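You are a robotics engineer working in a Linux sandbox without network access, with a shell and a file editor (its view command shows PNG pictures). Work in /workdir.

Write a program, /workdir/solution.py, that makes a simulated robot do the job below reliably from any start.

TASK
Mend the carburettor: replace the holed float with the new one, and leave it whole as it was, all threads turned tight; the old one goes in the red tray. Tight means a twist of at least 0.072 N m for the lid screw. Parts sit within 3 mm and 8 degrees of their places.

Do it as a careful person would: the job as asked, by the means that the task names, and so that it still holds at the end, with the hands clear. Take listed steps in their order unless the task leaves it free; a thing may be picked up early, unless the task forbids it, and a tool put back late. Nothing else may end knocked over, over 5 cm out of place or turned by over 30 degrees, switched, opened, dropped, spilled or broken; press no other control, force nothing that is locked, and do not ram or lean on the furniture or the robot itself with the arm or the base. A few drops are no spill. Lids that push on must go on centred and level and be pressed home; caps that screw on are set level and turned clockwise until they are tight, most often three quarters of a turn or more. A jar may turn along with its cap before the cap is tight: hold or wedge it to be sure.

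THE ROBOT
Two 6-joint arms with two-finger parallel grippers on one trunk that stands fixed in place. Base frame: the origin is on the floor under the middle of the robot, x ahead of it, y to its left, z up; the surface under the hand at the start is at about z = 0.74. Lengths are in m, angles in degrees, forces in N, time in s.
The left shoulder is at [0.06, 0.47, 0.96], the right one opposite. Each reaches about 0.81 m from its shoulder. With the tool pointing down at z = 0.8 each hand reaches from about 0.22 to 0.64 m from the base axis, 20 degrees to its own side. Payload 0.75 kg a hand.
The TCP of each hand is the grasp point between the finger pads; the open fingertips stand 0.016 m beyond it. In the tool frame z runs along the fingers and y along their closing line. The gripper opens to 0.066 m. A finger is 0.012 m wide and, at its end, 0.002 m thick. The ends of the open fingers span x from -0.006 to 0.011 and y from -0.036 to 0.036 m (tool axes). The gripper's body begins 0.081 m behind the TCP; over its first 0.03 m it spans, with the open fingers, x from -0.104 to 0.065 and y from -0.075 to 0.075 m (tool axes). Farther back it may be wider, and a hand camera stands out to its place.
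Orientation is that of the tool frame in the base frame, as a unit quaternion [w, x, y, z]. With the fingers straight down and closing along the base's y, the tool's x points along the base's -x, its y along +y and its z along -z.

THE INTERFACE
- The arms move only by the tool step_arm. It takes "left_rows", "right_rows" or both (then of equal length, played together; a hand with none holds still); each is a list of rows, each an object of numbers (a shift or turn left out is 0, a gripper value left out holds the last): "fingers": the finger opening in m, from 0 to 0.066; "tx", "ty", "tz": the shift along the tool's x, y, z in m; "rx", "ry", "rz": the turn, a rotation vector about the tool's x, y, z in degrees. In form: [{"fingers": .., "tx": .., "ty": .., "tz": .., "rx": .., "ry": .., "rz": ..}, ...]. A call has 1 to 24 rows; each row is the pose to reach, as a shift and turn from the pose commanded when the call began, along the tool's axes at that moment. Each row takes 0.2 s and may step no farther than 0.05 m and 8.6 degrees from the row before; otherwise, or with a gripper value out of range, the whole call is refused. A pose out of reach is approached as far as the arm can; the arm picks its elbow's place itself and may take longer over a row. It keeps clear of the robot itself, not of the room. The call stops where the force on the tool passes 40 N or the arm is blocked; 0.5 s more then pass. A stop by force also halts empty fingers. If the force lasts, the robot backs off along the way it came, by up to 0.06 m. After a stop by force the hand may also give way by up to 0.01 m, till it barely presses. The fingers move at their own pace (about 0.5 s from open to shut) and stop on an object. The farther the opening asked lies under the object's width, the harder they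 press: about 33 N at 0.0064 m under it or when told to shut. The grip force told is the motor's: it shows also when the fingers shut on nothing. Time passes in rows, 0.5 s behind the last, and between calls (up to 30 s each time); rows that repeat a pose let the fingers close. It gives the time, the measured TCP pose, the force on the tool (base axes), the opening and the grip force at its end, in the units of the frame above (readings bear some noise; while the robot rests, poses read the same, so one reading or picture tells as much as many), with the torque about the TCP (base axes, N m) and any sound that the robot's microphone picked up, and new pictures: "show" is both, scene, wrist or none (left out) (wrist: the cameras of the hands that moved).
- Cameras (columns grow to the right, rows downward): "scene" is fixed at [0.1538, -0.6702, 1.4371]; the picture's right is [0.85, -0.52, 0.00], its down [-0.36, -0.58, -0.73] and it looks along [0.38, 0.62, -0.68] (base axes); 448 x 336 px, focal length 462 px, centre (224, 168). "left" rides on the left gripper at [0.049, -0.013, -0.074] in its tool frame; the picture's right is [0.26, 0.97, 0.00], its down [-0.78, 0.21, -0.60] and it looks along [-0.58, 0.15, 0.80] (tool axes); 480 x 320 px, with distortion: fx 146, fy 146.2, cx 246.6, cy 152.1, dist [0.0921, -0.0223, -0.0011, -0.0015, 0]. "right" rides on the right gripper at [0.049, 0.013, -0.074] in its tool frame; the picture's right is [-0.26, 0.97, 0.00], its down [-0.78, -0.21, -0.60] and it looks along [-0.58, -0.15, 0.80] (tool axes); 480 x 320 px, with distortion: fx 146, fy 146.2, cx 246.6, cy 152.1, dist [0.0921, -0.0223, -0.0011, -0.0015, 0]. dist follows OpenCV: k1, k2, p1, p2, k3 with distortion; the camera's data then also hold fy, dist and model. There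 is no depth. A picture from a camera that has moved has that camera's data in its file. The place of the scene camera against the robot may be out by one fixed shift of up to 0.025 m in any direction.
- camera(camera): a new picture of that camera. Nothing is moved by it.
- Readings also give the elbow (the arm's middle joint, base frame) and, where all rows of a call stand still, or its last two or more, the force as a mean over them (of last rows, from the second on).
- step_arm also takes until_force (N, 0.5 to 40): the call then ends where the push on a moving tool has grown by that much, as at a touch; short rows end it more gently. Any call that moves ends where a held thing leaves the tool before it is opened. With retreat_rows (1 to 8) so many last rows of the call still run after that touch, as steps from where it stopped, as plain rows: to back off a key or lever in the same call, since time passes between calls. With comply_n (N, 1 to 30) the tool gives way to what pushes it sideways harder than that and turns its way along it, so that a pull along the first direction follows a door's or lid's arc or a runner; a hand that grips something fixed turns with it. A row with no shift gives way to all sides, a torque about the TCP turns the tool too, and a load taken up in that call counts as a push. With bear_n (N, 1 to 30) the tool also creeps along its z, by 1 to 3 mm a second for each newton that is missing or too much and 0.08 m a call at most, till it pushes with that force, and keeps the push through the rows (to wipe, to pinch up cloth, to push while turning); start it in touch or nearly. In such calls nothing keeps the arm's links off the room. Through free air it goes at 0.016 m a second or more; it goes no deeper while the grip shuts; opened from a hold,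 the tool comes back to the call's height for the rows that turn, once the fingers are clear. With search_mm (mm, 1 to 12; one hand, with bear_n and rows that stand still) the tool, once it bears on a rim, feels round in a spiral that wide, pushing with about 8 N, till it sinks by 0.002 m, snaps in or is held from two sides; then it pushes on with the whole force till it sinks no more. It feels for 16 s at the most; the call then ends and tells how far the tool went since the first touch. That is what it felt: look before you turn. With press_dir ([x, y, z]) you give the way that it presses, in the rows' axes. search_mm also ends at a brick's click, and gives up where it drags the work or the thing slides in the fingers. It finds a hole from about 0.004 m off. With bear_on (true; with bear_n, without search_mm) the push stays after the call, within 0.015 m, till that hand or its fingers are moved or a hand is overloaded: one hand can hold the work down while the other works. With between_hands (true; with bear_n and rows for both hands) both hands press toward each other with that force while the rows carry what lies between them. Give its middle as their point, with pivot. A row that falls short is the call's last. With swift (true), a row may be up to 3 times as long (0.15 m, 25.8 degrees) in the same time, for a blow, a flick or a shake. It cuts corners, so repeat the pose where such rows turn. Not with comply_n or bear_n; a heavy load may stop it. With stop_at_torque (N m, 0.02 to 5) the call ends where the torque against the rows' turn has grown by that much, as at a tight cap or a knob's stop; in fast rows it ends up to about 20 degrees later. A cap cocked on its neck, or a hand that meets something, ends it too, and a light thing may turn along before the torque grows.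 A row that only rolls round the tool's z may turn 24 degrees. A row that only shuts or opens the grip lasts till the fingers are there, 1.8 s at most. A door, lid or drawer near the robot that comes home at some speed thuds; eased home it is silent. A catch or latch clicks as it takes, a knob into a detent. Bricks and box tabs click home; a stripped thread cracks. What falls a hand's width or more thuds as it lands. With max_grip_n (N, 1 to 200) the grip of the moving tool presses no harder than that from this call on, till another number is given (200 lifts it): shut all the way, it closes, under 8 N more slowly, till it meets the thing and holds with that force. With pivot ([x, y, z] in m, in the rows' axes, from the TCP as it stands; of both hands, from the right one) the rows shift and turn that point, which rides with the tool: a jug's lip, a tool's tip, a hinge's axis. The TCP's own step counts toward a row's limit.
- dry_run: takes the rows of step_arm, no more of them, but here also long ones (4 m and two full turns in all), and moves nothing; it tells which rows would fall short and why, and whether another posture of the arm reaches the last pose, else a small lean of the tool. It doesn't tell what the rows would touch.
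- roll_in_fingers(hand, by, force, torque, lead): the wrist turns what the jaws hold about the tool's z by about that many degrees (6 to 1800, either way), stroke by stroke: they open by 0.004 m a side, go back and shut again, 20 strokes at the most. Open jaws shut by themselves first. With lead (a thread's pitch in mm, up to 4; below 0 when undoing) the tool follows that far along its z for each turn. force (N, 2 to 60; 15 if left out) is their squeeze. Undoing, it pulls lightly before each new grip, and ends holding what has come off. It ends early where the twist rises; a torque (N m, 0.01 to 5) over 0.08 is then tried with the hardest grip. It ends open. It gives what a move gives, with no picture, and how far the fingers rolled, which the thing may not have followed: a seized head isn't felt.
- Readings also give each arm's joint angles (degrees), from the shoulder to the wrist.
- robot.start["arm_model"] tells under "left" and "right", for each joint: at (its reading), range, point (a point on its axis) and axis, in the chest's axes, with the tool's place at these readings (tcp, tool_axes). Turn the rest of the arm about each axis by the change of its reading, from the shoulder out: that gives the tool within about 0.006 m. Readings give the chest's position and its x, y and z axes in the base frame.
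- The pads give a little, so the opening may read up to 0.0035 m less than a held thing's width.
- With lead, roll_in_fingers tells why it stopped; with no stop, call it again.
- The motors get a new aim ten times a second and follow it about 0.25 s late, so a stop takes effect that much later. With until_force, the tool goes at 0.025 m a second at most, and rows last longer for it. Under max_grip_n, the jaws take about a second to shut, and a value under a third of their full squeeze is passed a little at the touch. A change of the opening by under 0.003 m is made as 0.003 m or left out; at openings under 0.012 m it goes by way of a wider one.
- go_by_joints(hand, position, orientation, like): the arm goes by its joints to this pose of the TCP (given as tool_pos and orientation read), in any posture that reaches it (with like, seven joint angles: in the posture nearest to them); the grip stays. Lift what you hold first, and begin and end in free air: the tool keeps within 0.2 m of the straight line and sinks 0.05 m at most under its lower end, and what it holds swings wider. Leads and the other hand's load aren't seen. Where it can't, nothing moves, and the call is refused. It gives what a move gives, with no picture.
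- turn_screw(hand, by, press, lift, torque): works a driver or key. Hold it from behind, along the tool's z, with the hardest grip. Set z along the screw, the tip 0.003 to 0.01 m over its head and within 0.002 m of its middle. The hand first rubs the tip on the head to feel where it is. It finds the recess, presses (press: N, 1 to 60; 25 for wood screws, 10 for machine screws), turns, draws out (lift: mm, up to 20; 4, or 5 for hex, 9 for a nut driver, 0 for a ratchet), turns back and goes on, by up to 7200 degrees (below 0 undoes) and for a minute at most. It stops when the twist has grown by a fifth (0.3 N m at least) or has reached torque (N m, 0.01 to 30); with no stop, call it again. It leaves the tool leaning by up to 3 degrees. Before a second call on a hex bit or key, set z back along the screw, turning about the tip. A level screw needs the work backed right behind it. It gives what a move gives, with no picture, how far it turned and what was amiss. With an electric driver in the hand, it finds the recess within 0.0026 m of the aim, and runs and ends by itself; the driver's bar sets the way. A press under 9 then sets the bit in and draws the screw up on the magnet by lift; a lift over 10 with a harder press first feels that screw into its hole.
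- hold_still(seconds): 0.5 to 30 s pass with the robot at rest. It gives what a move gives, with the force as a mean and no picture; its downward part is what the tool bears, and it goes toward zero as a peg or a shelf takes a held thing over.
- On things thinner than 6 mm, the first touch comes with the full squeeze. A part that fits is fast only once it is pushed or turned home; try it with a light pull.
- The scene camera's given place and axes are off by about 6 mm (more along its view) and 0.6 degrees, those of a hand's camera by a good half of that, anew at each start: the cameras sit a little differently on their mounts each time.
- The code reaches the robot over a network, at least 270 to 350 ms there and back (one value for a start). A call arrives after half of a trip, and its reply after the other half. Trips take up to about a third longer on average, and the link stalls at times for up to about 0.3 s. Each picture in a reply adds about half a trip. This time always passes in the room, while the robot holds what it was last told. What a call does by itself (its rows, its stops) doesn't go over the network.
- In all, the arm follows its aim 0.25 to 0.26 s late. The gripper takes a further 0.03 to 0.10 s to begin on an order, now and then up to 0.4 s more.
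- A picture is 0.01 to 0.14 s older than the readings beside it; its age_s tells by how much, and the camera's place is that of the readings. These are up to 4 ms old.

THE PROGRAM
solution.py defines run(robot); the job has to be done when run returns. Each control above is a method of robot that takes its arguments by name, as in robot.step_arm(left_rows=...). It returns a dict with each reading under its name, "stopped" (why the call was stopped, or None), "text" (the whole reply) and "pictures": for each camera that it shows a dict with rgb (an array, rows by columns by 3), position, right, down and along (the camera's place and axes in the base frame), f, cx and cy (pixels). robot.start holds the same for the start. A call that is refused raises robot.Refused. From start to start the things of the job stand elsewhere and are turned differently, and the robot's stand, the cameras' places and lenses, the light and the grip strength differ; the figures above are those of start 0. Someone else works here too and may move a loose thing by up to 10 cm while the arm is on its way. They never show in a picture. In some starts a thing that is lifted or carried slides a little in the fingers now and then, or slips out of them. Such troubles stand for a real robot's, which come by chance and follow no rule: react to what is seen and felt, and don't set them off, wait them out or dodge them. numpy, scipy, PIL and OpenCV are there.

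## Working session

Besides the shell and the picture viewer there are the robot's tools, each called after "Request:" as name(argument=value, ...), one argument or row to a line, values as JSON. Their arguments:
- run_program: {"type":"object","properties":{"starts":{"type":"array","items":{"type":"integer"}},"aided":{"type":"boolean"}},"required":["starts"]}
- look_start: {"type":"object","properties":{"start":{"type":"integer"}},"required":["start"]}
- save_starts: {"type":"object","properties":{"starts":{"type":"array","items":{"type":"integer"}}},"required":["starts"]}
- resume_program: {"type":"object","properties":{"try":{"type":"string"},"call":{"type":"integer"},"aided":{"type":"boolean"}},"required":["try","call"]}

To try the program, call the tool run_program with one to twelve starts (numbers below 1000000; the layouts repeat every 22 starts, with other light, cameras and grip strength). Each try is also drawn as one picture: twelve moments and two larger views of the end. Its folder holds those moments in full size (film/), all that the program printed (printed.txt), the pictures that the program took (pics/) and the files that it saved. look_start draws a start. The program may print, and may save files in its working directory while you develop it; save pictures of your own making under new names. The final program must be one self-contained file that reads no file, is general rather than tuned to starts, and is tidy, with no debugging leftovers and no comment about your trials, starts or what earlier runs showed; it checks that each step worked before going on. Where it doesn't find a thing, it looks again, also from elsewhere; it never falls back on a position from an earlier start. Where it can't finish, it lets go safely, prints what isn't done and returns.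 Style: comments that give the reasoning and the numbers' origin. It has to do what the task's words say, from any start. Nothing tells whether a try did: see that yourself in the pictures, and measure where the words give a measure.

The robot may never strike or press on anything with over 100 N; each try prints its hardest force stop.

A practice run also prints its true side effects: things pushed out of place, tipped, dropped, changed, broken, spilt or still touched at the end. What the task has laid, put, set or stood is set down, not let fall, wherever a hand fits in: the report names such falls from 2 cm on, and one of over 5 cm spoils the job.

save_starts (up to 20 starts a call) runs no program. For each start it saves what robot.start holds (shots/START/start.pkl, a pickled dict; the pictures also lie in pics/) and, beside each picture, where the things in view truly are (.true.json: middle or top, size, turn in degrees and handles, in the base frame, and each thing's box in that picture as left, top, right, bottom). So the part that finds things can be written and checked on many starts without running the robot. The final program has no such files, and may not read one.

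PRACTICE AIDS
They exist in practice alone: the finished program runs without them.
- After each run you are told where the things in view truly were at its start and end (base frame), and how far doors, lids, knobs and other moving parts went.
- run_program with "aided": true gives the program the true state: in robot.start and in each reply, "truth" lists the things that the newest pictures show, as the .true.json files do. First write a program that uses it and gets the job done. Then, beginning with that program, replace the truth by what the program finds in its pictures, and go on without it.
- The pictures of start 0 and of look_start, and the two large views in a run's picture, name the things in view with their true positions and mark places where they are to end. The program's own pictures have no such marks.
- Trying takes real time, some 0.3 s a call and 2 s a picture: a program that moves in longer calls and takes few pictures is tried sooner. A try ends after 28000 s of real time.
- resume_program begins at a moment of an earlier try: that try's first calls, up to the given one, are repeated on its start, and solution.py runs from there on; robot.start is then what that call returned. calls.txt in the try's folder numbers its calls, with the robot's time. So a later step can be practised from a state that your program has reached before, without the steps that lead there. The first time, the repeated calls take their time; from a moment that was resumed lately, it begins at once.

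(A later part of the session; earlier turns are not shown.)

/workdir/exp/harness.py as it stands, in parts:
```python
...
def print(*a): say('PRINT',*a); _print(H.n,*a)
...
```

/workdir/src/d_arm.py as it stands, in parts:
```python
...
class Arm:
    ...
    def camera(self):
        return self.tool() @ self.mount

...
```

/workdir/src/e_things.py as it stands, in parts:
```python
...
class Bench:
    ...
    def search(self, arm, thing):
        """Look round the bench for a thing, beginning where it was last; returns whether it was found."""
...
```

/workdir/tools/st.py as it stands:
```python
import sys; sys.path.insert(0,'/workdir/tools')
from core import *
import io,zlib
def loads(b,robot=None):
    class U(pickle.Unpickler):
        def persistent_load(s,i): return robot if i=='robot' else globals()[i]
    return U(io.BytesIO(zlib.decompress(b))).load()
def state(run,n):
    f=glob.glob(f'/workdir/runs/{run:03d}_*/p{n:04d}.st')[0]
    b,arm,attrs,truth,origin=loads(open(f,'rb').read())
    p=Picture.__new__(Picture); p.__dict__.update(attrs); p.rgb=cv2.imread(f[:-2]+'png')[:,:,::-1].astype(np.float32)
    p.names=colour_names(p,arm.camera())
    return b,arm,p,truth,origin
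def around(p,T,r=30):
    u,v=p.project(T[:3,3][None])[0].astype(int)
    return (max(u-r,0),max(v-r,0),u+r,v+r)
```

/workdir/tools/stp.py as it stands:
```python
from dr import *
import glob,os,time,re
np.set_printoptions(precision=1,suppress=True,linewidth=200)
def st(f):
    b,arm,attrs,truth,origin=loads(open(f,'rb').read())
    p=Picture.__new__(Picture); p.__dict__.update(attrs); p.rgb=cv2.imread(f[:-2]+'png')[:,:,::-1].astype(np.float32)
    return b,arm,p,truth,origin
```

```bash
cd /workdir; awk '/===== 7/,0' runs/068_start8/log.txt | cut -c1-190 | head -150
```

```text
 274    633  ===== 7 put the left screw back
 274    633  > fetch right left screw
 278    641   look r [   7.6 -182.3   79.5] yaw 90 lean 6.9 49/68 True corr [-0.1 -0.2 -0.1] 0.1
 278    641   spot True screw block est [   7.  -201.5    7.1] y78 t0 ERR [-1.  -1.5  1.1] true y-102 t0
 280    643   look r [   8.  -180.6   46.6] yaw 90 lean 2.9 46/72 True corr [-0.1 -0.2 -0.3] 0.2
 280    643   spot True screw block est [   6.9 -201.2    7.3] y78 t0 ERR [-1.1 -1.2  1.3] true y-102 t0
 280    643   screw True [ 3.8 -1.6 29.5] left screw est [  11.1 -184.6   12.8] y78 t0 ERR [-0.9 -1.6  1.8] true y60 t0
 281    647   down to z 17.0 off [-1.7 -0.7 -0.7] fz 0.7 elbow 88
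 282    647   look r [   9.4 -182.3   30.5] yaw 90 lean 0.3 40/58 True corr [0.  0.1 0.1] 0.0
 282    647   screw True [ 2.8 -1.6 13.2] left screw est [  11.  -185.1   12.8] y78 t0 ERR [-1.  -2.1  1.8] true y60 t0
 284    653   down to z 17.0 off [-3.  -1.3  0.3] fz 1.7 elbow 89
 285    653   look r [   7.9 -183.3   31.3] yaw 90 lean 0.1 36/50 True corr [-0.1 -0.  -0.1] 0.1
 285    653   screw True [ 1.6 -2.8 14.1] left screw est [  10.7 -184.9   12.8] y78 t0 ERR [-1.3 -1.9  1.8] true y60 t0
 287    658   down to z 17.0 off [-0.5  0.  -0.6] fz 1.5 elbow 88
 288    658   look r [  10.3 -182.    30.3] yaw 90 lean 0.1 43/58 True corr [ 0.2 -0.1 -0.2] 0.1
 288    658   screw True [ 3.3 -0.6 13.1] left screw est [  11.  -185.3   12.8] y78 t0 ERR [-1.  -2.3  1.8] true y60 t0
 289    660   grip 0.008 30.4 [  10.9 -181.6   30.6] yaw 90 lean 0.1 [ 3.7  0.  11.4]
 290    662  > plant right left screw   0.006
 294    670   lid check True -1.2 ] true y-91 t0 ([(1.0, -1.2)], 0.3580755300338023, array([ 0.2, -0.1, -0.4]))
 297    675   look r [  0.2  34.2 108.1] yaw 90 lean 3.5 179/179 True corr [0.1 0.1 0.2] 0.2
 297    675   hold [ 2.7  0.  13.4] left screw est [ 1.2 32.  90.3] y78 t4 ERR [ 0.2 -1.   1.3] true y63 t5
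 298    678   down to z 65.0 off [1.5 1.9 6.2] fz 3.9 elbow 34
 298    678   lowered 4.2
 302    684   lid check True -1.6 ] true y-91 t0 ([(1.0, -1.6)], 0.4457817084923432, array([ 0.2,  0.1, -0.4]))
 305    689   look r [ -0.5  33.2 108.9] yaw 90 lean 3.4 178/178 True corr [-0.1  0.2  0.2] 0.1
 305    689   hold [ 2.5  0.  13.4] left screw est [ 0.5 31.1 91.1] y78 t3 ERR [-0.5 -0.9  1.1] true y63 t4
 306    693   down to z 65.0 off [2.1 0.6 2.2] fz 1.9 elbow 33
 306    693   lowered 0.2
 310    699   lid check True -5.3 ] true y-96 t0 ([(1.0, -5.3)], 0.29566758764576884, array([-0.1,  0.3,  0.1]))
 313    704   look r [  1.5  35.3 108.1] yaw 90 lean 4.0 176/180 True corr [-0.1 -0.  -0.1] 0.1
 313    704   hold [ 3.1  0.  13.4] left screw est [ 2.6 32.7 90.3] y78 t4 ERR [-0.4 -1.3  1.3] true y63 t4
 314    708   down to z 65.0 off [2.3 1.9 6.4] fz 5.0 elbow 34
 314    708   lowered 4.4
 318    714   lid check True -5.7 ] true y-96 t0 ([(1.0, -5.7)], 0.34658987036431255, array([ 0. ,  0.3, -0.1]))
 321    719   look r [  0.8  31.4 108.1] yaw 90 lean 3.7 169/172 True corr [-0.1 -0.  -0.1] 0.1
 321    719   hold [ 2.9  0.  13.4] left screw est [ 1.8 28.9 90.3] y78 t4 ERR [-0.2 -1.1  1.3] true y64 t4
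 322    722   down to z 65.0 off [0.5 0.  2.6] fz 1.5 elbow 34
 322    722   lowered 0.6
 326    729   lid check True -6.1 ] true y-96 t0 ([(0.98, -6.1)], 0.4323516324266795, array([ 0. , -0.5, -0.3]))
 329    734   look r [  1.5  31.9 108.8] yaw 90 lean 3.7 171/175 True corr [-0.   0.3  0. ] 0.3
 329    734   hold [ 2.9  0.  13.4] left screw est [ 2.6 29.4 91. ] y78 t4 ERR [ 0.6 -0.6  1. ] true y64 t4
 330    737   down to z 65.0 off [ 1.  -0.3  2.5] fz 2.1 elbow 34
 330    737   lowered 0.5
 334    743   lid check True -7.1 ] true y-97 t0 ([(1.0, -7.1)], 0.07644983257311011, array([0.1, 0.3, 0. ]))
 337    748   look r [  2.2  35.5 109. ] yaw 90 lean 4.5 178/181 True corr [ 0.1 -0.1  0.1] 0.1
 337    748   hold [ 2.9  0.  13.4] left screw est [ 3.4 33.2 91.2] y78 t4 ERR [-0.6 -0.8  1.2] true y64 t4
 338    752   down to z 65.0 off [1.3 0.4 6.3] fz 5.2 elbow 34
 338    752   lowered 4.3
 342    758   lid check True -7.7 ] true y-98 t0 ([(1.0, -7.7)], 0.24108016989504136, array([-0.2,  0.2, -0.2]))
 345    763   look r [  3.4  29.2 107.9] yaw 90 lean 3.6 162/167 True corr [ 0.1 -0.1 -0.1] 0.1
 345    763   hold [ 5.9  0.  13.4] left screw est [ 4.4 23.7 90.1] y78 t4 ERR [ 0.4 -1.3  2.1] true y65 t5
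 346    766   down to z 65.0 off [ 2.  -0.6  6.7] fz 4.4 elbow 34
 346    766   lowered 4.7
 350    773   lid check True -7.9 ] true y-98 t0 ([(1.0, -7.9)], 0.24606001753949489, array([-0.2,  0.3, -0.2]))
 353    778   look r [  2.4  37.5 107.6] yaw 90 lean 4.4 178/184 True corr [ 0.2  0.2 -0.1] 0.1
 353    778   hold [ 5.9  0.  13.4] left screw est [ 3.6 32.2 89.7] y78 t4 ERR [-0.4 -0.8  1.7] true y65 t6
 354    781   down to z 65.0 off [ 1.3 -1.2  3.1] fz 2.0 elbow 34
 354    781   lowered 1.1
 358    788   lid check True -7.6 ] true y-98 t0 ([(0.98, -7.6)], 0.20520553494686425, array([-0.3,  0.1, -0.1]))
 361    792   look r [  2.8  34.4 107.4] yaw 90 lean 4.1 173/175 True corr [ 0.4  0.  -0.2] 0.3
 361    792   hold [ 5.9  0.  13.4] left screw est [ 4.  29.  89.5] y78 t4 ERR [-0.  -1.   1.5] true y65 t5
 362    796   down to z 65.0 off [ 0.3 -0.2  2.7] fz 0.9 elbow 34
 362    796   lowered 0.7
 366    802   lid check True -7.1 ] true y-97 t0 ([(1.0, -7.1)], 0.2737793156263559, array([-0.3, -0.5, -0.4]))
 369    807   look r [  2.   36.3 108.8] yaw 90 lean 4.3 175/180 True corr [ 0.4  0.3 -0.1] 0.3
 369    807   hold [ 5.9  0.  13.4] left screw est [ 3.2 31.1 90.8] y78 t4 ERR [ 0.2 -0.9  1.8] true y65 t5
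 370    810   down to z 65.0 off [0.3 0.2 2.7] fz 1.6 elbow 36
 370    810   lowered 0.7
 374    817   lid check True -4.5 ] true y-95 t0 ([(1.0, -4.5)], 0.15263296256868597, array([-0.5, -0.1, -0.1]))
 377    822   look r [  0.9  40.8 107.6] yaw 90 lean 4.4 192/196 True corr [ 0.  -0.2 -0.2] 0.5
 377    822   hold [ 6.1  0.  13.4] left screw est [ 2.  35.5 89.6] y78 t4 ERR [ 0.  -0.5  1.6] true y65 t5
 378    825   down to z 65.0 off [0.4 1.  6.6] fz 4.3 elbow 34
 378    825   lowered 4.6
 382    831   lid check True -5.0 ] true y-95 t0 ([(1.0, -5.0)], 0.3572473957693035, array([-0.1,  0.2, -0.1]))
 385    836   look r [  1.6  32.  107.8] yaw 90 lean 3.5 169/171 True corr [-0.1  0.1  0.1] 0.1
 385    836   hold [ 6.1  0.  13.4] left screw est [ 2.7 26.2 89.9] y78 t4 ERR [-0.3 -0.8  1.9] true y65 t4
 386    839   down to z 65.0 off [1.7 0.6 6.9] fz 5.3 elbow 35
 386    839   lowered 4.9
 388    844  FAILED Failure('the left screw will not go into its hole')
 388    844  Traceback (most recent call last):
  File "solution.py", line 1836, in run
    say('=====',k,step[0]); job.persist(*step[1:]); sw_stats()
                            ~~~~~~~~~~~^^^^^^^^^^^
  File "solution.py", line 1240, in persist
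    return step(*arguments)
  File "solution.py", line 1630, in put_back
    self.plant(arm, screw, bench.lid_hole, self.find_lid_hole, 0.006)
    ~~~~~~~~~~^^^^^^^^^^^^^^^^^^^^^^^^^^^^^^^^^^^^^^^^^^^^^^^^^^^^^^^
  File "solution.py", line 1750, in w
    try: return g(s,*a,**k)
                ~^^^^^^^^^^
  File "solution.py", line 1546, in plant
    raise Failure(f"the {screw.name} will not go into its hole")
<run_path>.Failure: the left screw will not go into its hole

 388    844  > free_hand
 389    846  > park right
```

```bash
cd /workdir && awk '/===== 3/,0' runs/068_start2/log.txt | cut -c1-170 | head -40; echo; awk '/===== 3/,0' runs/068_start41/log.txt | cut -c1-170 | head -24
```

```text
 214    537  ===== 3 lift the lid off
 214    537  > move_aside lid 
 214    537   free [  5. 180.   4.]
 214    537   > pick left lid 6
 217    542    look l [ -2.2  -0.7 170.1] yaw -91 lean 11.0 137/157 True corr [-0.1 -0.1 -0.2] 0.1
 219    546    look l [ -2.4   0.2 120. ] yaw -90 lean 9.1 158/185 True corr [-0.3  0.3 -0.7] 0.1
 222    552    grip 0.0228 23.6 [ 0.3 -1.7 93.1] yaw -90 lean 6.1 [ 3.   0.  11.9]
 223    556   > set_aside left 
 223    556    free [  5. 180.   4.]
 224    558    !! None stopped in row 5 (left hand): the held thing left the tool; the commanded pose is now the measured one
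 224    558  PRINT Trying again: the lid slipped out of the fingers.
 224    558  > free_hand
 226    562  > move_aside lid 
 226    562   > search left lid
 228    565    look l [ -2.9  24.5 198. ] yaw -44 lean 6.0 139/151 True corr [ 0.2  0.3 -0.3] 0.2
 228    565    spot False lid
 230    568    look l [ 29.6 140.6 198.5] yaw -33 lean 0.3 78/96 True corr [ 0.4  0.1 -0.2] 0.2
 230    568    spot False lid
 232    572    look l [-15.7 -70.1 203.9] yaw -51 lean 24.1 82/87 True corr [-0.  -0.   0.3] 0.1
 232    572    spot False lid
 234    576    look l [-115.7    6.5  198.1] yaw -54 lean 0.0 76/84 True corr [ 0.2  0.3 -0. ] 0.1
 234    576    spot False lid
 236    580    look l [ 92.2 145.  199.7] yaw -29 lean 8.8 76/97 True corr [ 0.1 -0.1 -0. ] 0.1
 236    580    spot False lid
 238    584    look l [ 55.  -18.6 202.1] yaw -44 lean 24.0 33/35 True corr [ 0.2 -0.3  0.2] 0.1
 238    584    spot False lid
 240    588    look l [-106.3  169.5  199.6] yaw -40 lean 0.4 15/16 False corr [0. 0. 0.] 0.0
 240    588    spot False lid
 242    593    look l [-118.8 -135.5  201.2] yaw -62 lean 18.0 108/111 True corr [-0.1 -0.2  0.4] 0.1
 242    593    spot False lid
 244    599    look l [ 50.1 251.3 197.6] yaw -21 lean 0.6 77/124 True corr [ 0.2 -0.1 -0.1] 0.1
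 244    599    spot False lid
 246    605    look l [ -18.2 -126.7  202.9] yaw -54 lean 36.0 0/2 False corr [0. 0. 0.] 0.0
 246    605    spot False lid
 246    605   > park left
 248    613   > search right lid
 250    618    look r [-33.8 -62.6 200.4] yaw 52 lean 17.8 130/132 True corr [-0.   0.1  0.1] 0.1
 250    618    spot False lid
 252    621    look r [-38.   18.9 202.9] yaw 56 lean 30.0 110/114 True corr [-0.1  0.3  0.2] 0.1
 252    621    spot False lid

 232    569  ===== 3 lift the lid off
 232    569  > move_aside lid 
 232    569   free [-115.   35.    4.]
 232    569   > pick left lid 8
 235    574    look l [ -2.    1.1 166. ] yaw -90 lean 12.6 135/146 True corr [-0.  -0.1 -0.1] 0.2
 237    577    look l [ -1.3  -0.1 123.1] yaw -90 lean 11.3 167/182 True corr [-0.4 -0.1 -0.3] 0.1
 240    583    grip 0.0226 27.9 [ 0.7 -0.7 94.2] yaw -90 lean 8.0 [ 2.5  0.  13. ]
 241    587    !! None stopped in row 13 (left hand): the held thing left the tool; the commanded pose is now the measured one
 241    587  PRINT Trying again: the lid slipped out of the fingers.
 241    587  > free_hand
 243    591  > move_aside lid 
 243    591   > search left lid
 246    595    look l [ -2.1  23.3 195.7] yaw -52 lean 5.5 126/153 True corr [ 0.3  0.3 -0.2] 0.3
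 246    595    spot False lid
 248    598    look l [ 29.4 137.6 199.3] yaw -41 lean 0.1 66/91 True corr [ 0.   0.  -0.1] 0.1
 248    598    spot False lid
 250    603    look l [ -6.2 -67.7 203.9] yaw -57 lean 24.3 52/66 True corr [ 0.3 -0.6 -0.1] 0.1
 250    603    spot False lid
 252    606    look l [-118.4    3.   197.8] yaw -62 lean 0.1 86/93 True corr [0.2 0.3 0. ] 0.2
 252    606    spot False lid
 254    610    look l [102.8 140.9 199.8] yaw -35 lean 5.8 79/112 True corr [ 0.   0.1 -0.3] 0.1
 254    610    spot False lid
 256    614    look l [ 61.7 -13.5 203.8] yaw -49 lean 24.2 17/17 False corr [0. 0. 0.] 0.0
 256    614    spot False lid
```

View /workdir/runs/068_start2/film.png

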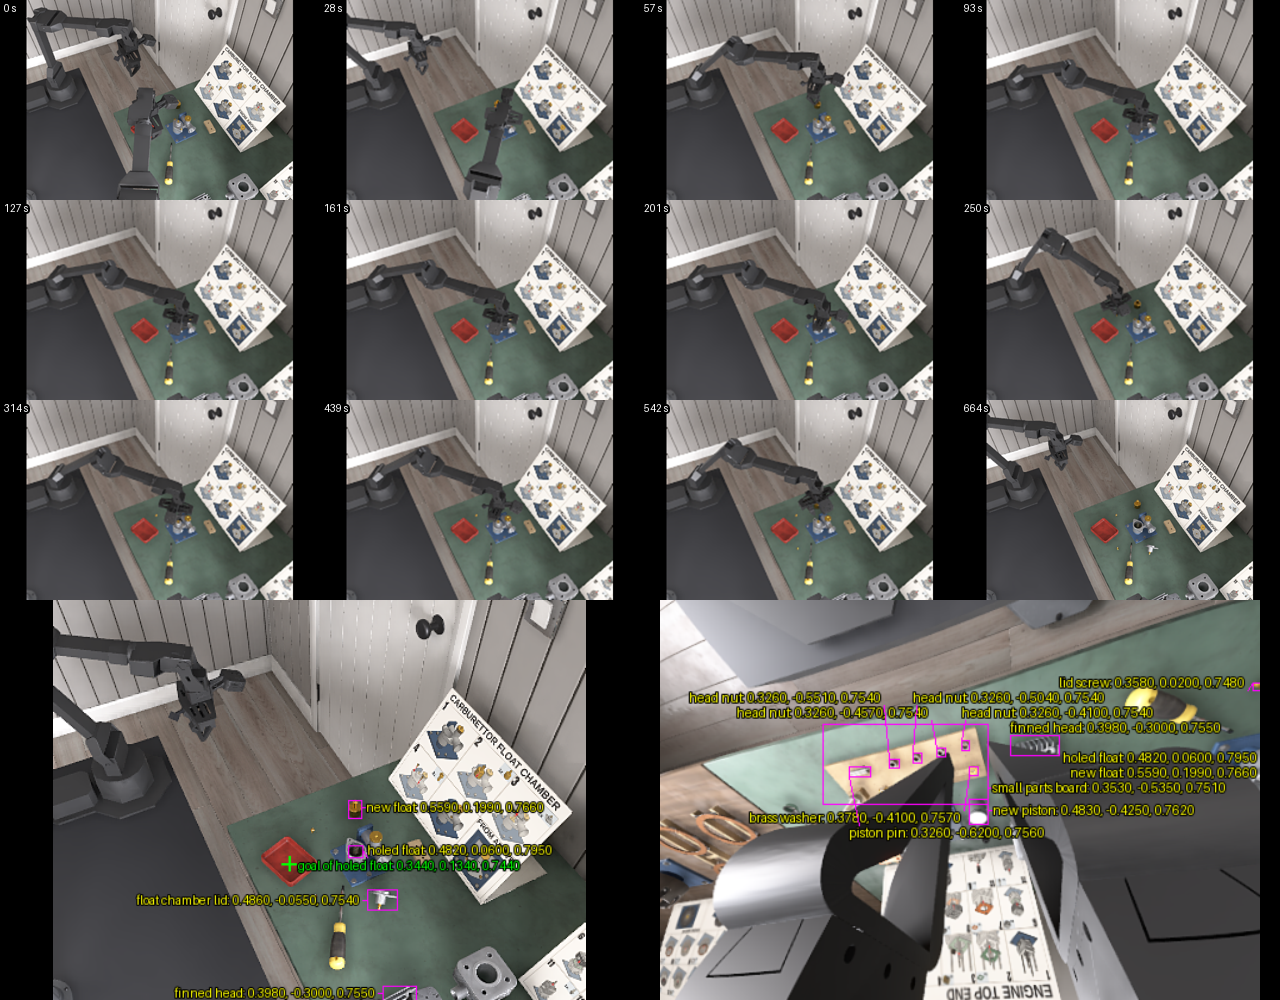

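```bash
cd /workdir && grep -n "left the tool" runs/0[4-6]*/log.txt | cut -c1-200; sed -n 220,226p runs/068_start2/calls.txt | cut -c1-900; sed -n 239,243p runs/068_start41/calls.txt | cut -c1-1500; cat tools/dr.py tools/dd.py
```

```text
runs/060_start3/log.txt:133: 530   1040  !! None stopped in row 6 (right hand): the held thing left the tool; the commanded pose is now the measured one
runs/063_start3/log.txt:381:1045   2043   !! None stopped in row 4 (right hand): the held thing left the tool; the commanded pose is now the measured one
runs/067_start3/log.txt:85: 489    972   !! None stopped in row 5 (right hand): the held thing left the tool; the commanded pose is now the measured one
runs/068_start2/log.txt:115: 224    558    !! None stopped in row 5 (left hand): the held thing left the tool; the commanded pose is now the measured one
runs/068_start41/log.txt:113: 241    587    !! None stopped in row 13 (left hand): the held thing left the tool; the commanded pose is now the measured one
220 548.3 s step_arm
221 550.8 s step_arm
222 552.2 s step_arm
223 555.8 s step_arm
224 557.8 s step_arm
225 559.3 s step_arm
226 561.8 s step_arm
239 581.9 s step_arm
240 583.3 s step_arm
241 587.2 s step_arm
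242 588.6 s step_arm
243 591.0 s step_arm
from st import *
def drives(d):
    out=[];f=open(glob.glob(f'/workdir/runs/{d}/drives.pkl')[0],'rb')
    while True:
        try: out.append(pickle.load(f))
        except EOFError: return out
from stp import *
import sys
D=drives(sys.argv[1]); o=np.array(eval(sys.argv[4])); pt=np.array(eval(sys.argv[5]))/1000
for d in D:
    if int(sys.argv[2])<=d['n']<=int(sys.argv[3]):
        p1=apply(d['T1'],pt)*1000-o
        print(re.sub(r'\s+',' ',' '.join(map(str,(d['n'],len(d['path']),'T'*bool(d['touch']),'l0',d['lead'][:3],'w',d['path'][-1][:5],'L',d['leads'][-1][:3],'g',d['gone'][:5],'p',p1,'fz',d['f'][2])))))
```

```bash
cd /workdir && cat > tools/t8.py <<'E'
import re,glob,sys
for f in sorted(glob.glob('/workdir/runs/05[56]*/log.txt')+glob.glob('/workdir/runs/068*/log.txt')):
    L=open(f).read().split('\n'); out=[];blk=scr=None;mode=0
    for l in L:
        if '> fetch' in l: mode=1; blk=scr=None; low=[];hold=None
        if mode==1 and 'spot True screw block' in l and 'ERR' in l: blk=re.search(r'ERR (\[.*?\])',l).group(1)
        if mode==1 and 'screw True' in l and 'ERR' in l: scr=re.search(r'ERR (\[.*?\])',l).group(1)
        if mode==1 and ' hold [' in l and hold is None and 'ERR' in l: hold=re.search(r'ERR (\[.*?\])',l).group(1)
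        if mode==1 and 'lowered' in l: low.append(l.split()[-1])
        if mode==1 and (' lift ' in l or 'FAILED' in l):
            mode=0; print(f.split('/')[-2],'blk',blk,'scr',scr,'hold',hold,'low',' '.join(low[:14]),'|',' '.join(l.split()[2:4]))
E
python tools/t8.py | sed 's/  */ /g'; grep -n -B8 -A6 "slipped" runs/05[56]_start8/log.txt | cut -c1-170
```

```text
056_start10 blk [-0.4 -1.5 0.4] scr [-0.1 -2. 0.9] hold [ 0.7 -0.2 0.1] low 6.9 | lift 3.4
056_start10 blk [-0.9 -0.4 -0.2] scr [-0.6 -1.1 -0.6] hold [-0.4 -0.4 0.3] low 10.4 9.1 | lift 3.2
056_start11 blk [-0.7 -1. 0.1] scr [-0.7 -2.3 -0.4] hold [ 0.1 -0.6 0. ] low 4.3 | lift 3.6
056_start11 blk [-1.3 -1. 0.1] scr [-0.9 -1.7 0.5] hold [ 0.2 -0.2 0.3] low 6.0 | lift 2.6
056_start13 blk [-1.3 -0.1 0.7] scr [-0. -0.4 1.2] hold [ 0.9 -0.2 0.7] low 1.9 | lift 3.4
056_start13 blk [-0. -0.2 0.4] scr [-0.9 -0.9 0.9] hold [0.1 0.4 0.5] low 10.6 | lift 4.4
056_start14 blk [-1. -1.2 -0.4] scr [-1.6 -0.8 0.1] hold [-0.1 0. -0.8] low 7.9 | lift 4.0
056_start14 blk [-0.9 -0.9 -0.3] scr [-1.1 -0.8 -0.8] hold [ 0.4 -0.5 0.4] low 3.9 | lift 3.4
056_start16 blk [-1.9 0.1 -0.4] scr [-0.4 -1.6 -0.9] hold [ 0.9 -0.3 -1.1] low 11.0 | lift 3.8
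056_start16 blk [-0.8 -1.3 -0.3] scr [-0.5 -1.1 0.2] hold [-0.2 0.3 -0.4] low 5.7 | lift 3.0
056_start3 blk [-0.7 -0.9 0.2] scr [-1.5 -1.9 0.7] hold [ 0.4 -0.7 -0. ] low 9.1 15.5 13.7 6.8 | lift None
056_start3 blk [-0.7 -2. -0.1] scr [-0.9 -2.4 0.4] hold [ 0.3 0.4 -0.2] low 10.8 2.6 | lift 2.2
056_start5 blk [-0.6 -0.9 0.4] scr [-1.2 -1.9 0.9] hold [ 0.3 -0.8 0.3] low 6.2 | lift 4.8
056_start5 blk [-0.9 -1.1 -0.5] scr [-1.5 -1.8 0. ] hold [-0.4 0.4 -1.1] low 3.2 | lift 3.0
056_start8 blk [-1.5 -1.6 0.9] scr [-1.9 -2.3 1.4] hold [ 0.3 -0.5 0.5] low 7.5 | lift 4.0
056_start8 blk [-1.8 -1.5 0. ] scr [-2. -1.1 -0.4] hold [ 0.4 0.4 -0.3] low 3.9 | lift 3.6
068_start29 blk [-0. -1.1 -0.1] scr [-0.6 -0.6 0.4] hold [-0.3 0.1 -1.1] low -1.4 -0.5 | lift 3.8
068_start29 blk [ 0. -1.6 0. ] scr [-0.8 -0.4 0.5] hold [-0.1 -0.1 -1.1] low -1.5 -0.2 | lift 3.6
068_start3 blk [-0.7 -1.2 -0.4] scr [-0.9 -2.5 0.1] hold [-0.2 -0.1 -0.7] low -0.9 1.8 1.1 2.2 -1.4 1.4 | lift -3.0
068_start3 blk [-0.2 -2. -0.3] scr [-0.6 -2.4 0.2] hold [-0.4 -1. 0.9] low -1.4 0.8 | lift 3.4
068_start32 blk [-1.5 -0.8 0.9] scr [-1.1 -1.1 1.4] hold [ 0.7 -0.8 0.7] low -0.7 4.1 0.4 3.7 0.1 0.1 4.0 4.0 0.2 0.3 0.4 4.1 4.2 | FAILED Failure('the
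068_start36 blk [-1.2 -0.1 -0. ] scr [-1.4 -0.8 -0.5] hold [-0.5 -0.2 -0.5] low -1.8 -0.1 | lift 4.2
068_start36 blk [-0.2 -0.7 0.7] scr [-1.3 -1.1 1.2] hold [ 0.2 -0.8 0. ] low -1.6 0.8 | lift 2.8
068_start5 blk [-0.3 -1. -0.2] scr [-0.4 -2.2 -0.7] hold [ 0.5 -1. 0.1] low 2.7 -1.8 -0.9 | lift 3.6
068_start5 blk [-0.9 -0.4 -0.6] scr [-0.7 -1.1 -0. ] hold [ 0.2 -0.3 -0.5] low -2.3 0.3 | lift 3.0
068_start8 blk [-1.1 -1.2 1.3] scr [-1. -2.3 1.8] hold [ 0.2 -1. 1.3] low 4.2 0.2 4.4 0.6 0.5 4.3 4.7 1.1 0.7 0.7 4.6 4.9 | FAILED Failure('the
```

```bash
cd /workdir && awk '/===== 7/,0' runs/068_start3/log.txt | grep -v "look r" | cut -c1-150 | head -70
```

```text
 303    678  ===== 7 put the left screw back
 303    678  > fetch right left screw
 307    686   spot True screw block est [  20.5 -152.5    5.6] y91 t0 ERR [-0.5 -0.5 -0.4] true y-89 t0
 309    689   spot True screw block est [  20.3 -153.2    5.6] y91 t0 ERR [-0.7 -1.2 -0.4] true y-89 t0
 309    689   screw True [ 2.6  0.7 30.2] left screw est [  18.9 -135.9   11.1] y91 t0 ERR [-1.1 -2.9  0.1] true y104 t0
 310    692   down to z 15.3 off [-2.  -1.1  1.2] fz 2.2 elbow 84
 311    692   screw True [ 1.2 -2.1 15.1] left screw est [  18.9 -135.5   11.1] y91 t0 ERR [-1.1 -2.5  0.1] true y104 t0
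 313    698   down to z 15.3 off [-0.  -0.5 -0.5] fz 2.2 elbow 84
 314    698   screw True [ 2.1 -0.4 13.4] left screw est [  19.1 -135.5   11.1] y91 t0 ERR [-0.9 -2.5  0.1] true y104 t0
 315    700   grip 0.0078 33.1 [  18.6 -133.3   29. ] yaw 90 lean 0.2 [ 2.2  0.  11.5]
 316    702  > plant right left screw   0.006
 320    710   lid check True -0.2 ] true y-90 t0 ([(0.97, -0.2)], 0.7486709822731886, array([-0.2, -0.1, -0.2]))
 323    715   hold [ 1.6  0.  13.5] left screw est [ 1.8 31.9 92.3] y91 t4 ERR [-0.2 -0.1 -0.7] true y105 t6
 324    718   down to z 65.0 off [0.6 0.7 1.1] fz 0.5 elbow 34
 324    718   lowered -0.9
 325    720   down to z 61.0 off [1.2 1.5 4.2] fz 1.6 elbow 34
 326    722   down to z 59.0 off [1.  1.8 5.8] fz 7.5 elbow 32
 326    722   lowered 1.8
 330    729   lid check True -2.7 ] true y-93 t0 ([(1.0, -2.7)], 1.0252629097275128, array([ 0. ,  0.2, -0.1]))
 333    734   hold [ 2.   0.  13.5] left screw est [ 2.1 30.2 90.3] y91 t4 ERR [ 0.1 -0.8 -0.7] true y105 t5
 334    738   down to z 65.0 off [1.4 0.6 3.1] fz -0.5 elbow 34
 334    738   lowered 1.1
 338    744   lid check True -3.1 ] true y-93 t0 ([(0.98, -3.1)], 1.0337876830197508, array([ 0. , -0. ,  0.2]))
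 341    750   hold [ 2.2  0.  13.5] left screw est [ 1.1 31.9 92. ] y91 t4 ERR [ 0.1 -1.1 -1. ] true y105 t5
 342    753   down to z 65.0 off [2.  2.  4.4] fz 2.6 elbow 32
 343    755   down to z 63.0 off [2.1 2.3 6.2] fz 10.9 elbow 31
 343    755   lowered 2.2
 347    762   lid check True -3.0 ] true y-93 t0 ([(1.0, -3.0)], 1.0836855865059836, array([0., 0., 0.]))
 350    767   hold [ 2.2  0.  13.5] left screw est [ 3.3 29.7 91.7] y91 t4 ERR [ 0.3 -0.3 -0.3] true y105 t4
 351    770   down to z 65.0 off [1.8 2.1 0.6] fz 1.1 elbow 32
 351    770   lowered -1.4
 352    772   down to z 65.0 off [ 0.1  1.1 -1.3] fz -1.6 elbow 35
 353    774   down to z 61.0 off [1.4 0.7 3.5] fz 2.2 elbow 33
 354    776   down to z 59.0 off [1.4 2.  5.4] fz 2.6 elbow 31
 354    776   lowered 1.4
 354    776   > release right
 361    787  lift -3.0 expected 3.5 left screw est [ 0.  31.  63.3] y0 t0 ERR [ 1.   3.  -8.7] true y123 t65
 361    787  ===== 8 put the right screw back
 361    787  > fetch right right screw
 365    796   spot True screw block est [  20.1 -153.1    5.7] y91 t0 ERR [ 0.1 -2.1 -0.3] true y-89 t0
 367    798   spot True screw block est [  19.8 -153.     5.7] y91 t0 ERR [-0.2 -2.  -0.3] true y-89 t0
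 367    798   screw True [ 1.7 -1.8 30. ] right screw est [  19.5 -171.4   11.2] y91 t0 ERR [-0.5 -1.4  0.2] true y-29 t0
 368    802   down to z 15.4 off [-1.6 -0.3 -1.2] fz 2.0 elbow 90
 369    802   screw True [ 2.9 -1.4 12.3] right screw est [  19.3 -172.    11.2] y91 t0 ERR [-0.7 -2.   0.2] true y-29 t0
 371    808   down to z 15.4 off [-2.7 -0.1  0.4] fz 0.8 elbow 91
 372    808   screw True [ 2.7 -2.6 13.8] right screw est [  19.1 -172.1   11.2] y91 t0 ERR [-0.9 -2.1  0.2] true y-29 t0
 374    814   down to z 15.4 off [-0.1 -1.9  1.1] fz 1.9 elbow 90
 375    814   screw True [ 1.1 -0.5 14.6] right screw est [  19.4 -172.4   11.2] y91 t0 ERR [-0.6 -2.4  0.2] true y-29 t0
 376    816   grip 0.0076 33.6 [  19.1 -170.8   30.4] yaw 90 lean 0.1 [ 1.6  0.  12.8]
 377    819  > plant right right screw   0.006
 381    826   lid check True -2.1 ] true y-92 t0 ([(0.98, -2.1)], 0.41902465007687906, array([-0.1,  0.2, -0.2]))
 384    832   hold [ 1.2  0.  14.8] right screw est [ -0.4 -31.   89.9] y92 t3 ERR [-0.4 -1.   0.9] true y-28 t3
 385    835   down to z 65.0 off [0.7 0.1 0.6] fz 1.0 elbow 60
 385    835   lowered -1.4
 386    837   down to z 61.0 off [-0.3  0.4  2.8] fz 6.9 elbow 61
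 386    837   lowered 0.8
 386    837   > release right
 393    848  lift 3.4 expected 3.5 right screw est [  0.  -31.   69.7] y0 t0 ERR [ 0.  -0.  -0.3] true y-27 t0
 393    848  ===== 9 tighten the right screw
 397    854  lift 3.4 expected 3.4 right screw est [  0.  -31.   69.7] y0 t0 ERR [ 0.  -0.  -0.3] true y-27 t0
 397    854  > wind right right screw -1 18
 398    857   down to z 70.7 off [-0.3 -1.   0.8] fz 1.7 elbow 61
 398    857   lowered -1.2
 398    857   straddle True [-0.3 -1.   2.5]
 438    955  lift -0.4 expected 0.3 right screw est [  0.  -31.   65.9] y0 t0 ERR [ 0.  -0.  -1.1] true y-169 t0
 438    955  > wind right right screw -1 8
 439    959   down to z 70.7 off [ 1.2 -0.9  0.9] fz -0.2 elbow 60
 439    959   lowered -1.1
 439    959   straddle True [ 1.2 -0.9  2.6]
 440    961   sw False 44 [-1.6 -2.4  2.5] 1.4 0.0143
```

```bash
cd /workdir && cat > solution.py <<'E'
import numpy as np
def run(robot):
    def rep(tag):
        r=robot.camera(camera='right')
        print(tag,r['time'],r['right_tool_pos'],r['right_gripper_width'],r['right_ft_force'],[(t['centre'],t['yaw'],t['tilt']) for t in r['truth'] if t['name'] in('lid screw','float chamber lid')])
    rep('start')
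    robot.step_arm(right_rows=[{'tz':-.002},{'tz':-.004}]); rep('relaxed')
    robot.step_arm(right_rows=[{'fingers':.0217}]*2); rep('open')
E
```

```text
(no output)
```

Request:
resume_program(
  try="068_start3",
  call=354,
  aided=true,
)

```text
start 3: the program crashed; ended at 777 s after 1 calls; force stops 0; side effects: cb screw0 is still touched; picture: runs/069_start3/film.png
truly, at the start (base frame, m): new float middle [0.51, 0.106, 0.766], turned 136.0 degrees; float chamber lid middle [0.433, -0.04, 0.821], turned -90.0 degrees; lid screw middle [0.433, -0.009, 0.806], turned -90.0 degrees; lid screw middle [0.433, -0.071, 0.806], turned -90.0 degrees; red tray top [0.378, 0.084, 0.744], turned -126.0 degrees; cross screwdriver middle [0.326, -0.198, 0.755], turned 76.0 degrees; screw block middle [0.455, -0.192, 0.746], turned -90.0 degrees; red tray middle [0.378, 0.084, 0.751], turned 54.0 degrees; finned head middle [0.348, -0.4, 0.755], turned -90.0 degrees; new barrel middle [0.506, -0.415, 0.778], turned -90.0 degrees; carburettor leaflet middle [0.684, -0.105, 0.873], turned -89.0 degrees; brass washer middle [0.328, -0.51, 0.757], turned -90.0 degrees; head nut middle [0.276, -0.51, 0.754], turned -90.0 degrees
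truly, at the end (base frame, m): new float middle [0.434, -0.041, 0.795], turned 113.0 degrees; float chamber lid middle [0.433, -0.04, 0.821], turned -92.0 degrees; lid screw middle [0.434, -0.008, 0.813], turned 106.0 degrees; lid screw middle [0.453, -0.21, 0.751], turned -29.0 degrees; holed float middle [0.383, 0.099, 0.77], turned -76.0 degrees; red tray top [0.378, 0.084, 0.744], turned -126.0 degrees; red tray middle [0.378, 0.084, 0.751], turned 54.0 degrees; screw block middle [0.453, -0.191, 0.746], turned -89.0 degrees; cross screwdriver middle [0.326, -0.198, 0.755], turned 76.0 degrees; carburettor leaflet middle [0.684, -0.105, 0.873], turned -89.0 degrees; finned head middle [0.348, -0.4, 0.755], turned -90.0 degrees; new barrel middle [0.506, -0.415, 0.778], turned -90.0 degrees
Traceback (most recent call last):
  File "solution.py", line 6, in run
    rep('start')
    ~~~^^^^^^^^^
  File "solution.py", line 5, in rep
    print(tag,r['time'],r['right_tool_pos'],r['right_gripper_width'],r['right_ft_force'],[(t['centre'],t['yaw'],t['tilt']) for t in r['truth'] if t['name'] in('lid screw','float chamber lid')])
              ~^^^^^^^^
KeyError: 'time'
```

```bash
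cd /workdir && cat > solution.py <<'E'
import numpy as np
def run(robot):
    def rep(tag,m):
        r=robot.camera(camera='right')
        print(tag,m['right_tool_pos'],m['right_gripper_width'],m['right_ft_force'],[(t['centre'],t['yaw'],t['tilt']) for t in r['truth'] if t['name'] in('lid screw','float chamber lid')])
    rep('start',robot.start)
    rep('relaxed',robot.step_arm(right_rows=[{'tz':-.002},{'tz':-.004}]))
    rep('open',robot.step_arm(right_rows=[{'fingers':.0217}]*2))
E
```

```text
(no output)
```

Request:
resume_program(
  try="068_start3",
  call=354,
  aided=true,
)

```text
start 3: the program ran to its end; ended at 781 s after 5 calls; force stops 0; side effects: none; picture: runs/070_start3/film.png
truly, at the start (base frame, m): new float middle [0.51, 0.106, 0.766], turned 136.0 degrees; float chamber lid middle [0.433, -0.04, 0.821], turned -90.0 degrees; lid screw middle [0.433, -0.009, 0.806], turned -90.0 degrees; lid screw middle [0.433, -0.071, 0.806], turned -90.0 degrees; red tray top [0.378, 0.084, 0.744], turned -126.0 degrees; cross screwdriver middle [0.326, -0.198, 0.755], turned 76.0 degrees; screw block middle [0.455, -0.192, 0.746], turned -90.0 degrees; red tray middle [0.378, 0.084, 0.751], turned 54.0 degrees; finned head middle [0.348, -0.4, 0.755], turned -90.0 degrees; new barrel middle [0.506, -0.415, 0.778], turned -90.0 degrees; carburettor leaflet middle [0.684, -0.105, 0.873], turned -89.0 degrees; brass washer middle [0.328, -0.51, 0.757], turned -90.0 degrees; head nut middle [0.276, -0.51, 0.754], turned -90.0 degrees
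truly, at the end (base frame, m): float chamber lid middle [0.433, -0.04, 0.821], turned -91.0 degrees; lid screw middle [0.433, -0.009, 0.81], turned 112.0 degrees; holed float middle [0.383, 0.099, 0.77], turned -76.0 degrees; red tray top [0.378, 0.084, 0.744], turned -126.0 degrees; red tray middle [0.378, 0.084, 0.751], turned 54.0 degrees; screw block middle [0.453, -0.191, 0.746], turned -89.0 degrees; cross screwdriver middle [0.326, -0.198, 0.755], turned 76.0 degrees; carburettor leaflet middle [0.684, -0.105, 0.873], turned -89.0 degrees; finned head middle [0.348, -0.4, 0.755], turned -90.0 degrees; new barrel middle [0.506, -0.415, 0.778], turned -90.0 degrees
start [0.4328, -0.0021, 0.8304] 0.0078 [-7.9, -10.5, 2.9] [([0.433, -0.04, 0.821], -92.0, 0), ([0.434, -0.008, 0.813], 106.0, 2)]
relaxed [0.4319, -0.0024, 0.8284] 0.0076 [-8.4, -11.5, -0.9] [([0.433, -0.04, 0.821], -91.0, 0), ([0.433, -0.009, 0.81], 112.0, 0)]
open [0.4317, -0.0018, 0.8302] 0.0216 [-7.7, -10.3, 0.2] [([0.433, -0.04, 0.821], -91.0, 0), ([0.433, -0.009, 0.81], 112.0, 0)]
```

```bash
cd /workdir; ./py tools/dd.py 068_start3 349 361 "(0,31,69)" "(3,0,14)"; ls runs/068_start3/film | head -20; head -c 600 runs/068_start3/calls.txt
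```

```text
349 9 l0 [ 0.3 -1. 0.7] w [-0.7 6.1 -6.7 2. 4.3] L [-0.3 0.8 -0.4] g [-0.8 6.3 -7.6 1.8 4.8] p [ 3.1 -2.2 26.4] fz 0.0
351 10 l0 [-0.3 0.4 0.6] w [-0.4 5. -6.2 1.5 4.1] L [-0.3 0.8 -0.4] g [-0.4 5.9 -8. 1.4 4.8] p [ 3.3 -0.4 7.7] fz 1.1
352 5 l0 [-0.4 -0.3 1.9] w [ 0.1 -1.7 3.5 0. -1.7] L [ 0.3 -0.8 0.4] g [ 0.2 -1.3 2.9 0.1 -1.5] p [-0. -1.4 5.9] fz -1.6
353 4 l0 [ 0.3 -1.1 0.8] w [-0.1 0.8 -1.1 0.1 0.9] L [-0.3 0.8 -0.4] g [-0.2 0.9 -1.9 0.2 1.3] p [ 1.3 -1.8 6.6] fz 2.2
354 5 l0 [-0.2 0.7 0.4] w [ 0.1 0.7 -0.4 -0. 0.3] L [ 0.3 0.8 -0.4] g [ 0.1 1.1 -2.1 -0.1 1.2] p [ 1.3 -0.4 6.5] fz 2.6
355 2 l0 [0.3 0.3 1.5] w [0. 0. 0. 0. 0.] L [0. 0. 0.] g [ 0. 0.4 -2.1 0.1 1.3] p [ 2.6 2.1 13.8] fz 0.1
357 9 l0 [-0. -1.3 3.7] w [ 0. -5.4 5.8 -0. -2.9] L [ 0. -0.8 0.4] g [ 0. -4.8 5.1 0.1 -2.6] p [ 4. 3.3 35.6] fz -0.7
359 6 l0 [-0. -0.8 0.7] w [ 0. 0.2 1.8 0. -2.1] L [0. 0.8 0.4] g [ 0. 0.5 1.7 -0.1 -2. ] p [ 3.2 2.1 23.5] fz -0.2
360 5 l0 [0. 0.4 0.8] w [ 0.6 -2.7 6.2 -1.3 -4.4] L [ 0.3 -0.8 0.4] g [ 0.6 -2.7 5.9 -1.4 -4.3] p [ 0.8 0.9 19.8] fz -1.3
00_0s.png
01_36s.png
02_78s.png
03_132s.png
04_187s.png
05_260s.png
06_363s.png
07_504s.png
08_656s.png
09_811s.png
10_949s.png
11_1096s.png
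1 3.1 s step_arm
2 6.0 s step_arm
3 7.3 s step_arm
4 7.7 s camera
5 9.4 s step_arm
6 9.8 s camera
7 11.4 s step_arm
8 11.8 s camera
9 12.6 s camera
10 16.5 s step_arm
11 16.9 s camera
12 20.3 s step_arm
13 22.2 s step_arm
14 22.6 s camera
15 24.7 s step_arm
16 27.6 s step_arm
17 28.0 s camera
18 31.5 s step_arm
19 31.9 s camera
20 36.0 s step_arm
21 36.4 s camera
22 40.2 s step_arm
23 40.5 s camera
24 43.6 s step_arm
25 45.5 s step_arm
26 45.9 s camera
27 48.7 s step_arm
28 49.0 s camera
29 52.4 s step_arm
30 54.5 s step_arm
31 60.6 s step_arm
32 63.1 s step_arm
33 69.0 s step_arm
34 71.8 s st
```

```bash
cd /workdir && cat > solution.py <<'E'
import numpy as np
def run(robot):
    def rep(tag,m):
        r=robot.camera(camera='left')
        print(tag,m['time'],m['stopped'],m['left_tool_pos'],m['left_gripper_width'],m['left_grasp_force'],[(t['centre'],t['yaw'],t['tilt']) for t in r['truth'] if t['name'] in('float chamber lid',)])
    rep('start',robot.start)
    for k in range(7):
        rep('up',robot.step_arm(left_rows=[{'tz':-.004},{'tz':-.008},{'tz':-.012}]))
E
```

```text
(no output)
```

Request:
resume_program(
  try="068_start41",
  call=240,
  aided=true,
)

```text
start 41: the program ran to its end; ended at 598 s after 15 calls; force stops 0; side effects: none; picture: runs/071_start41/film.png
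truly, at the start (base frame, m): new float middle [0.476, 0.184, 0.766], turned -13.0 degrees; float chamber lid middle [0.433, 0.01, 0.821], turned -90.0 degrees; red tray top [0.36, 0.15, 0.744], turned 68.0 degrees; cross screwdriver middle [0.343, -0.144, 0.755], turned 34.0 degrees; screw block middle [0.492, -0.153, 0.746], turned -118.0 degrees; finned head middle [0.348, -0.35, 0.755], turned -90.0 degrees; red tray middle [0.36, 0.15, 0.751], turned -112.0 degrees; new barrel middle [0.506, -0.365, 0.778], turned -90.0 degrees; carburettor leaflet middle [0.717, -0.07, 0.873], turned -78.0 degrees; brass washer middle [0.328, -0.46, 0.757], turned -90.0 degrees; head nut middle [0.276, -0.46, 0.754], turned -90.0 degrees
truly, at the end (base frame, m): new float middle [0.476, 0.184, 0.766], turned -13.0 degrees; float chamber lid middle [0.45, 0.102, 0.754], turned -73.0 degrees; lid screw middle [0.32, -0.018, 0.748], turned -142.0 degrees; holed float middle [0.432, 0.011, 0.795], turned -90.0 degrees; red tray middle [0.356, 0.153, 0.751], turned -113.0 degrees; screw block middle [0.492, -0.152, 0.746], turned -118.0 degrees; cross screwdriver middle [0.343, -0.144, 0.755], turned 34.0 degrees; head nut middle [0.276, -0.46, 0.754], turned -90.0 degrees; brass washer middle [0.328, -0.46, 0.757], turned -90.0 degrees; finned head middle [0.348, -0.35, 0.755], turned -90.0 degrees; head nut middle [0.276, -0.507, 0.754], turned -90.0 degrees; brass washer middle [0.328, -0.507, 0.757], turned -90.0 degrees; head nut middle [0.276, -0.554, 0.754], turned -90.0 degrees; carburettor leaflet middle [0.717, -0.07, 0.873], turned -78.0 degrees; brass washer middle [0.328, -0.554, 0.757], turned -90.0 degrees; new piston middle [0.433, -0.475, 0.762], turned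 -90.0 degrees
start 583.3 None [0.4331, 0.0063, 0.8329] 0.0226 27.7 [([0.433, 0.01, 0.821], -90.0, 0)]
up 585.1 None [0.4325, 0.0071, 0.834] 0.0226 27.8 [([0.433, 0.01, 0.822], -90.0, 1)]
up 587.0 None [0.433, 0.0104, 0.838] 0.0226 28.1 [([0.432, 0.013, 0.828], -89.0, 8)]
up 588.8 None [0.4306, 0.0126, 0.8494] 0.0226 27.6 [([0.43, 0.015, 0.838], -89.0, 8)]
up 590.8 None [0.4295, 0.0139, 0.8609] 0.0226 28.1 [([0.43, 0.016, 0.85], -89.0, 8)]
up 593.3 stopped in row 3 (left hand): the held thing left the tool; the commanded pose is now the measured one [0.4314, 0.0137, 0.876] 0.0 22.0 [([0.45, 0.102, 0.754], -73.0, 121)]
up 595.1 None [0.4292, 0.0159, 0.8803] 0.0 22.2 [([0.45, 0.102, 0.754], -73.0, 121)]
up 596.9 None [0.4282, 0.0171, 0.8877] 0.0 21.6 [([0.45, 0.102, 0.754], -73.0, 121)]
```

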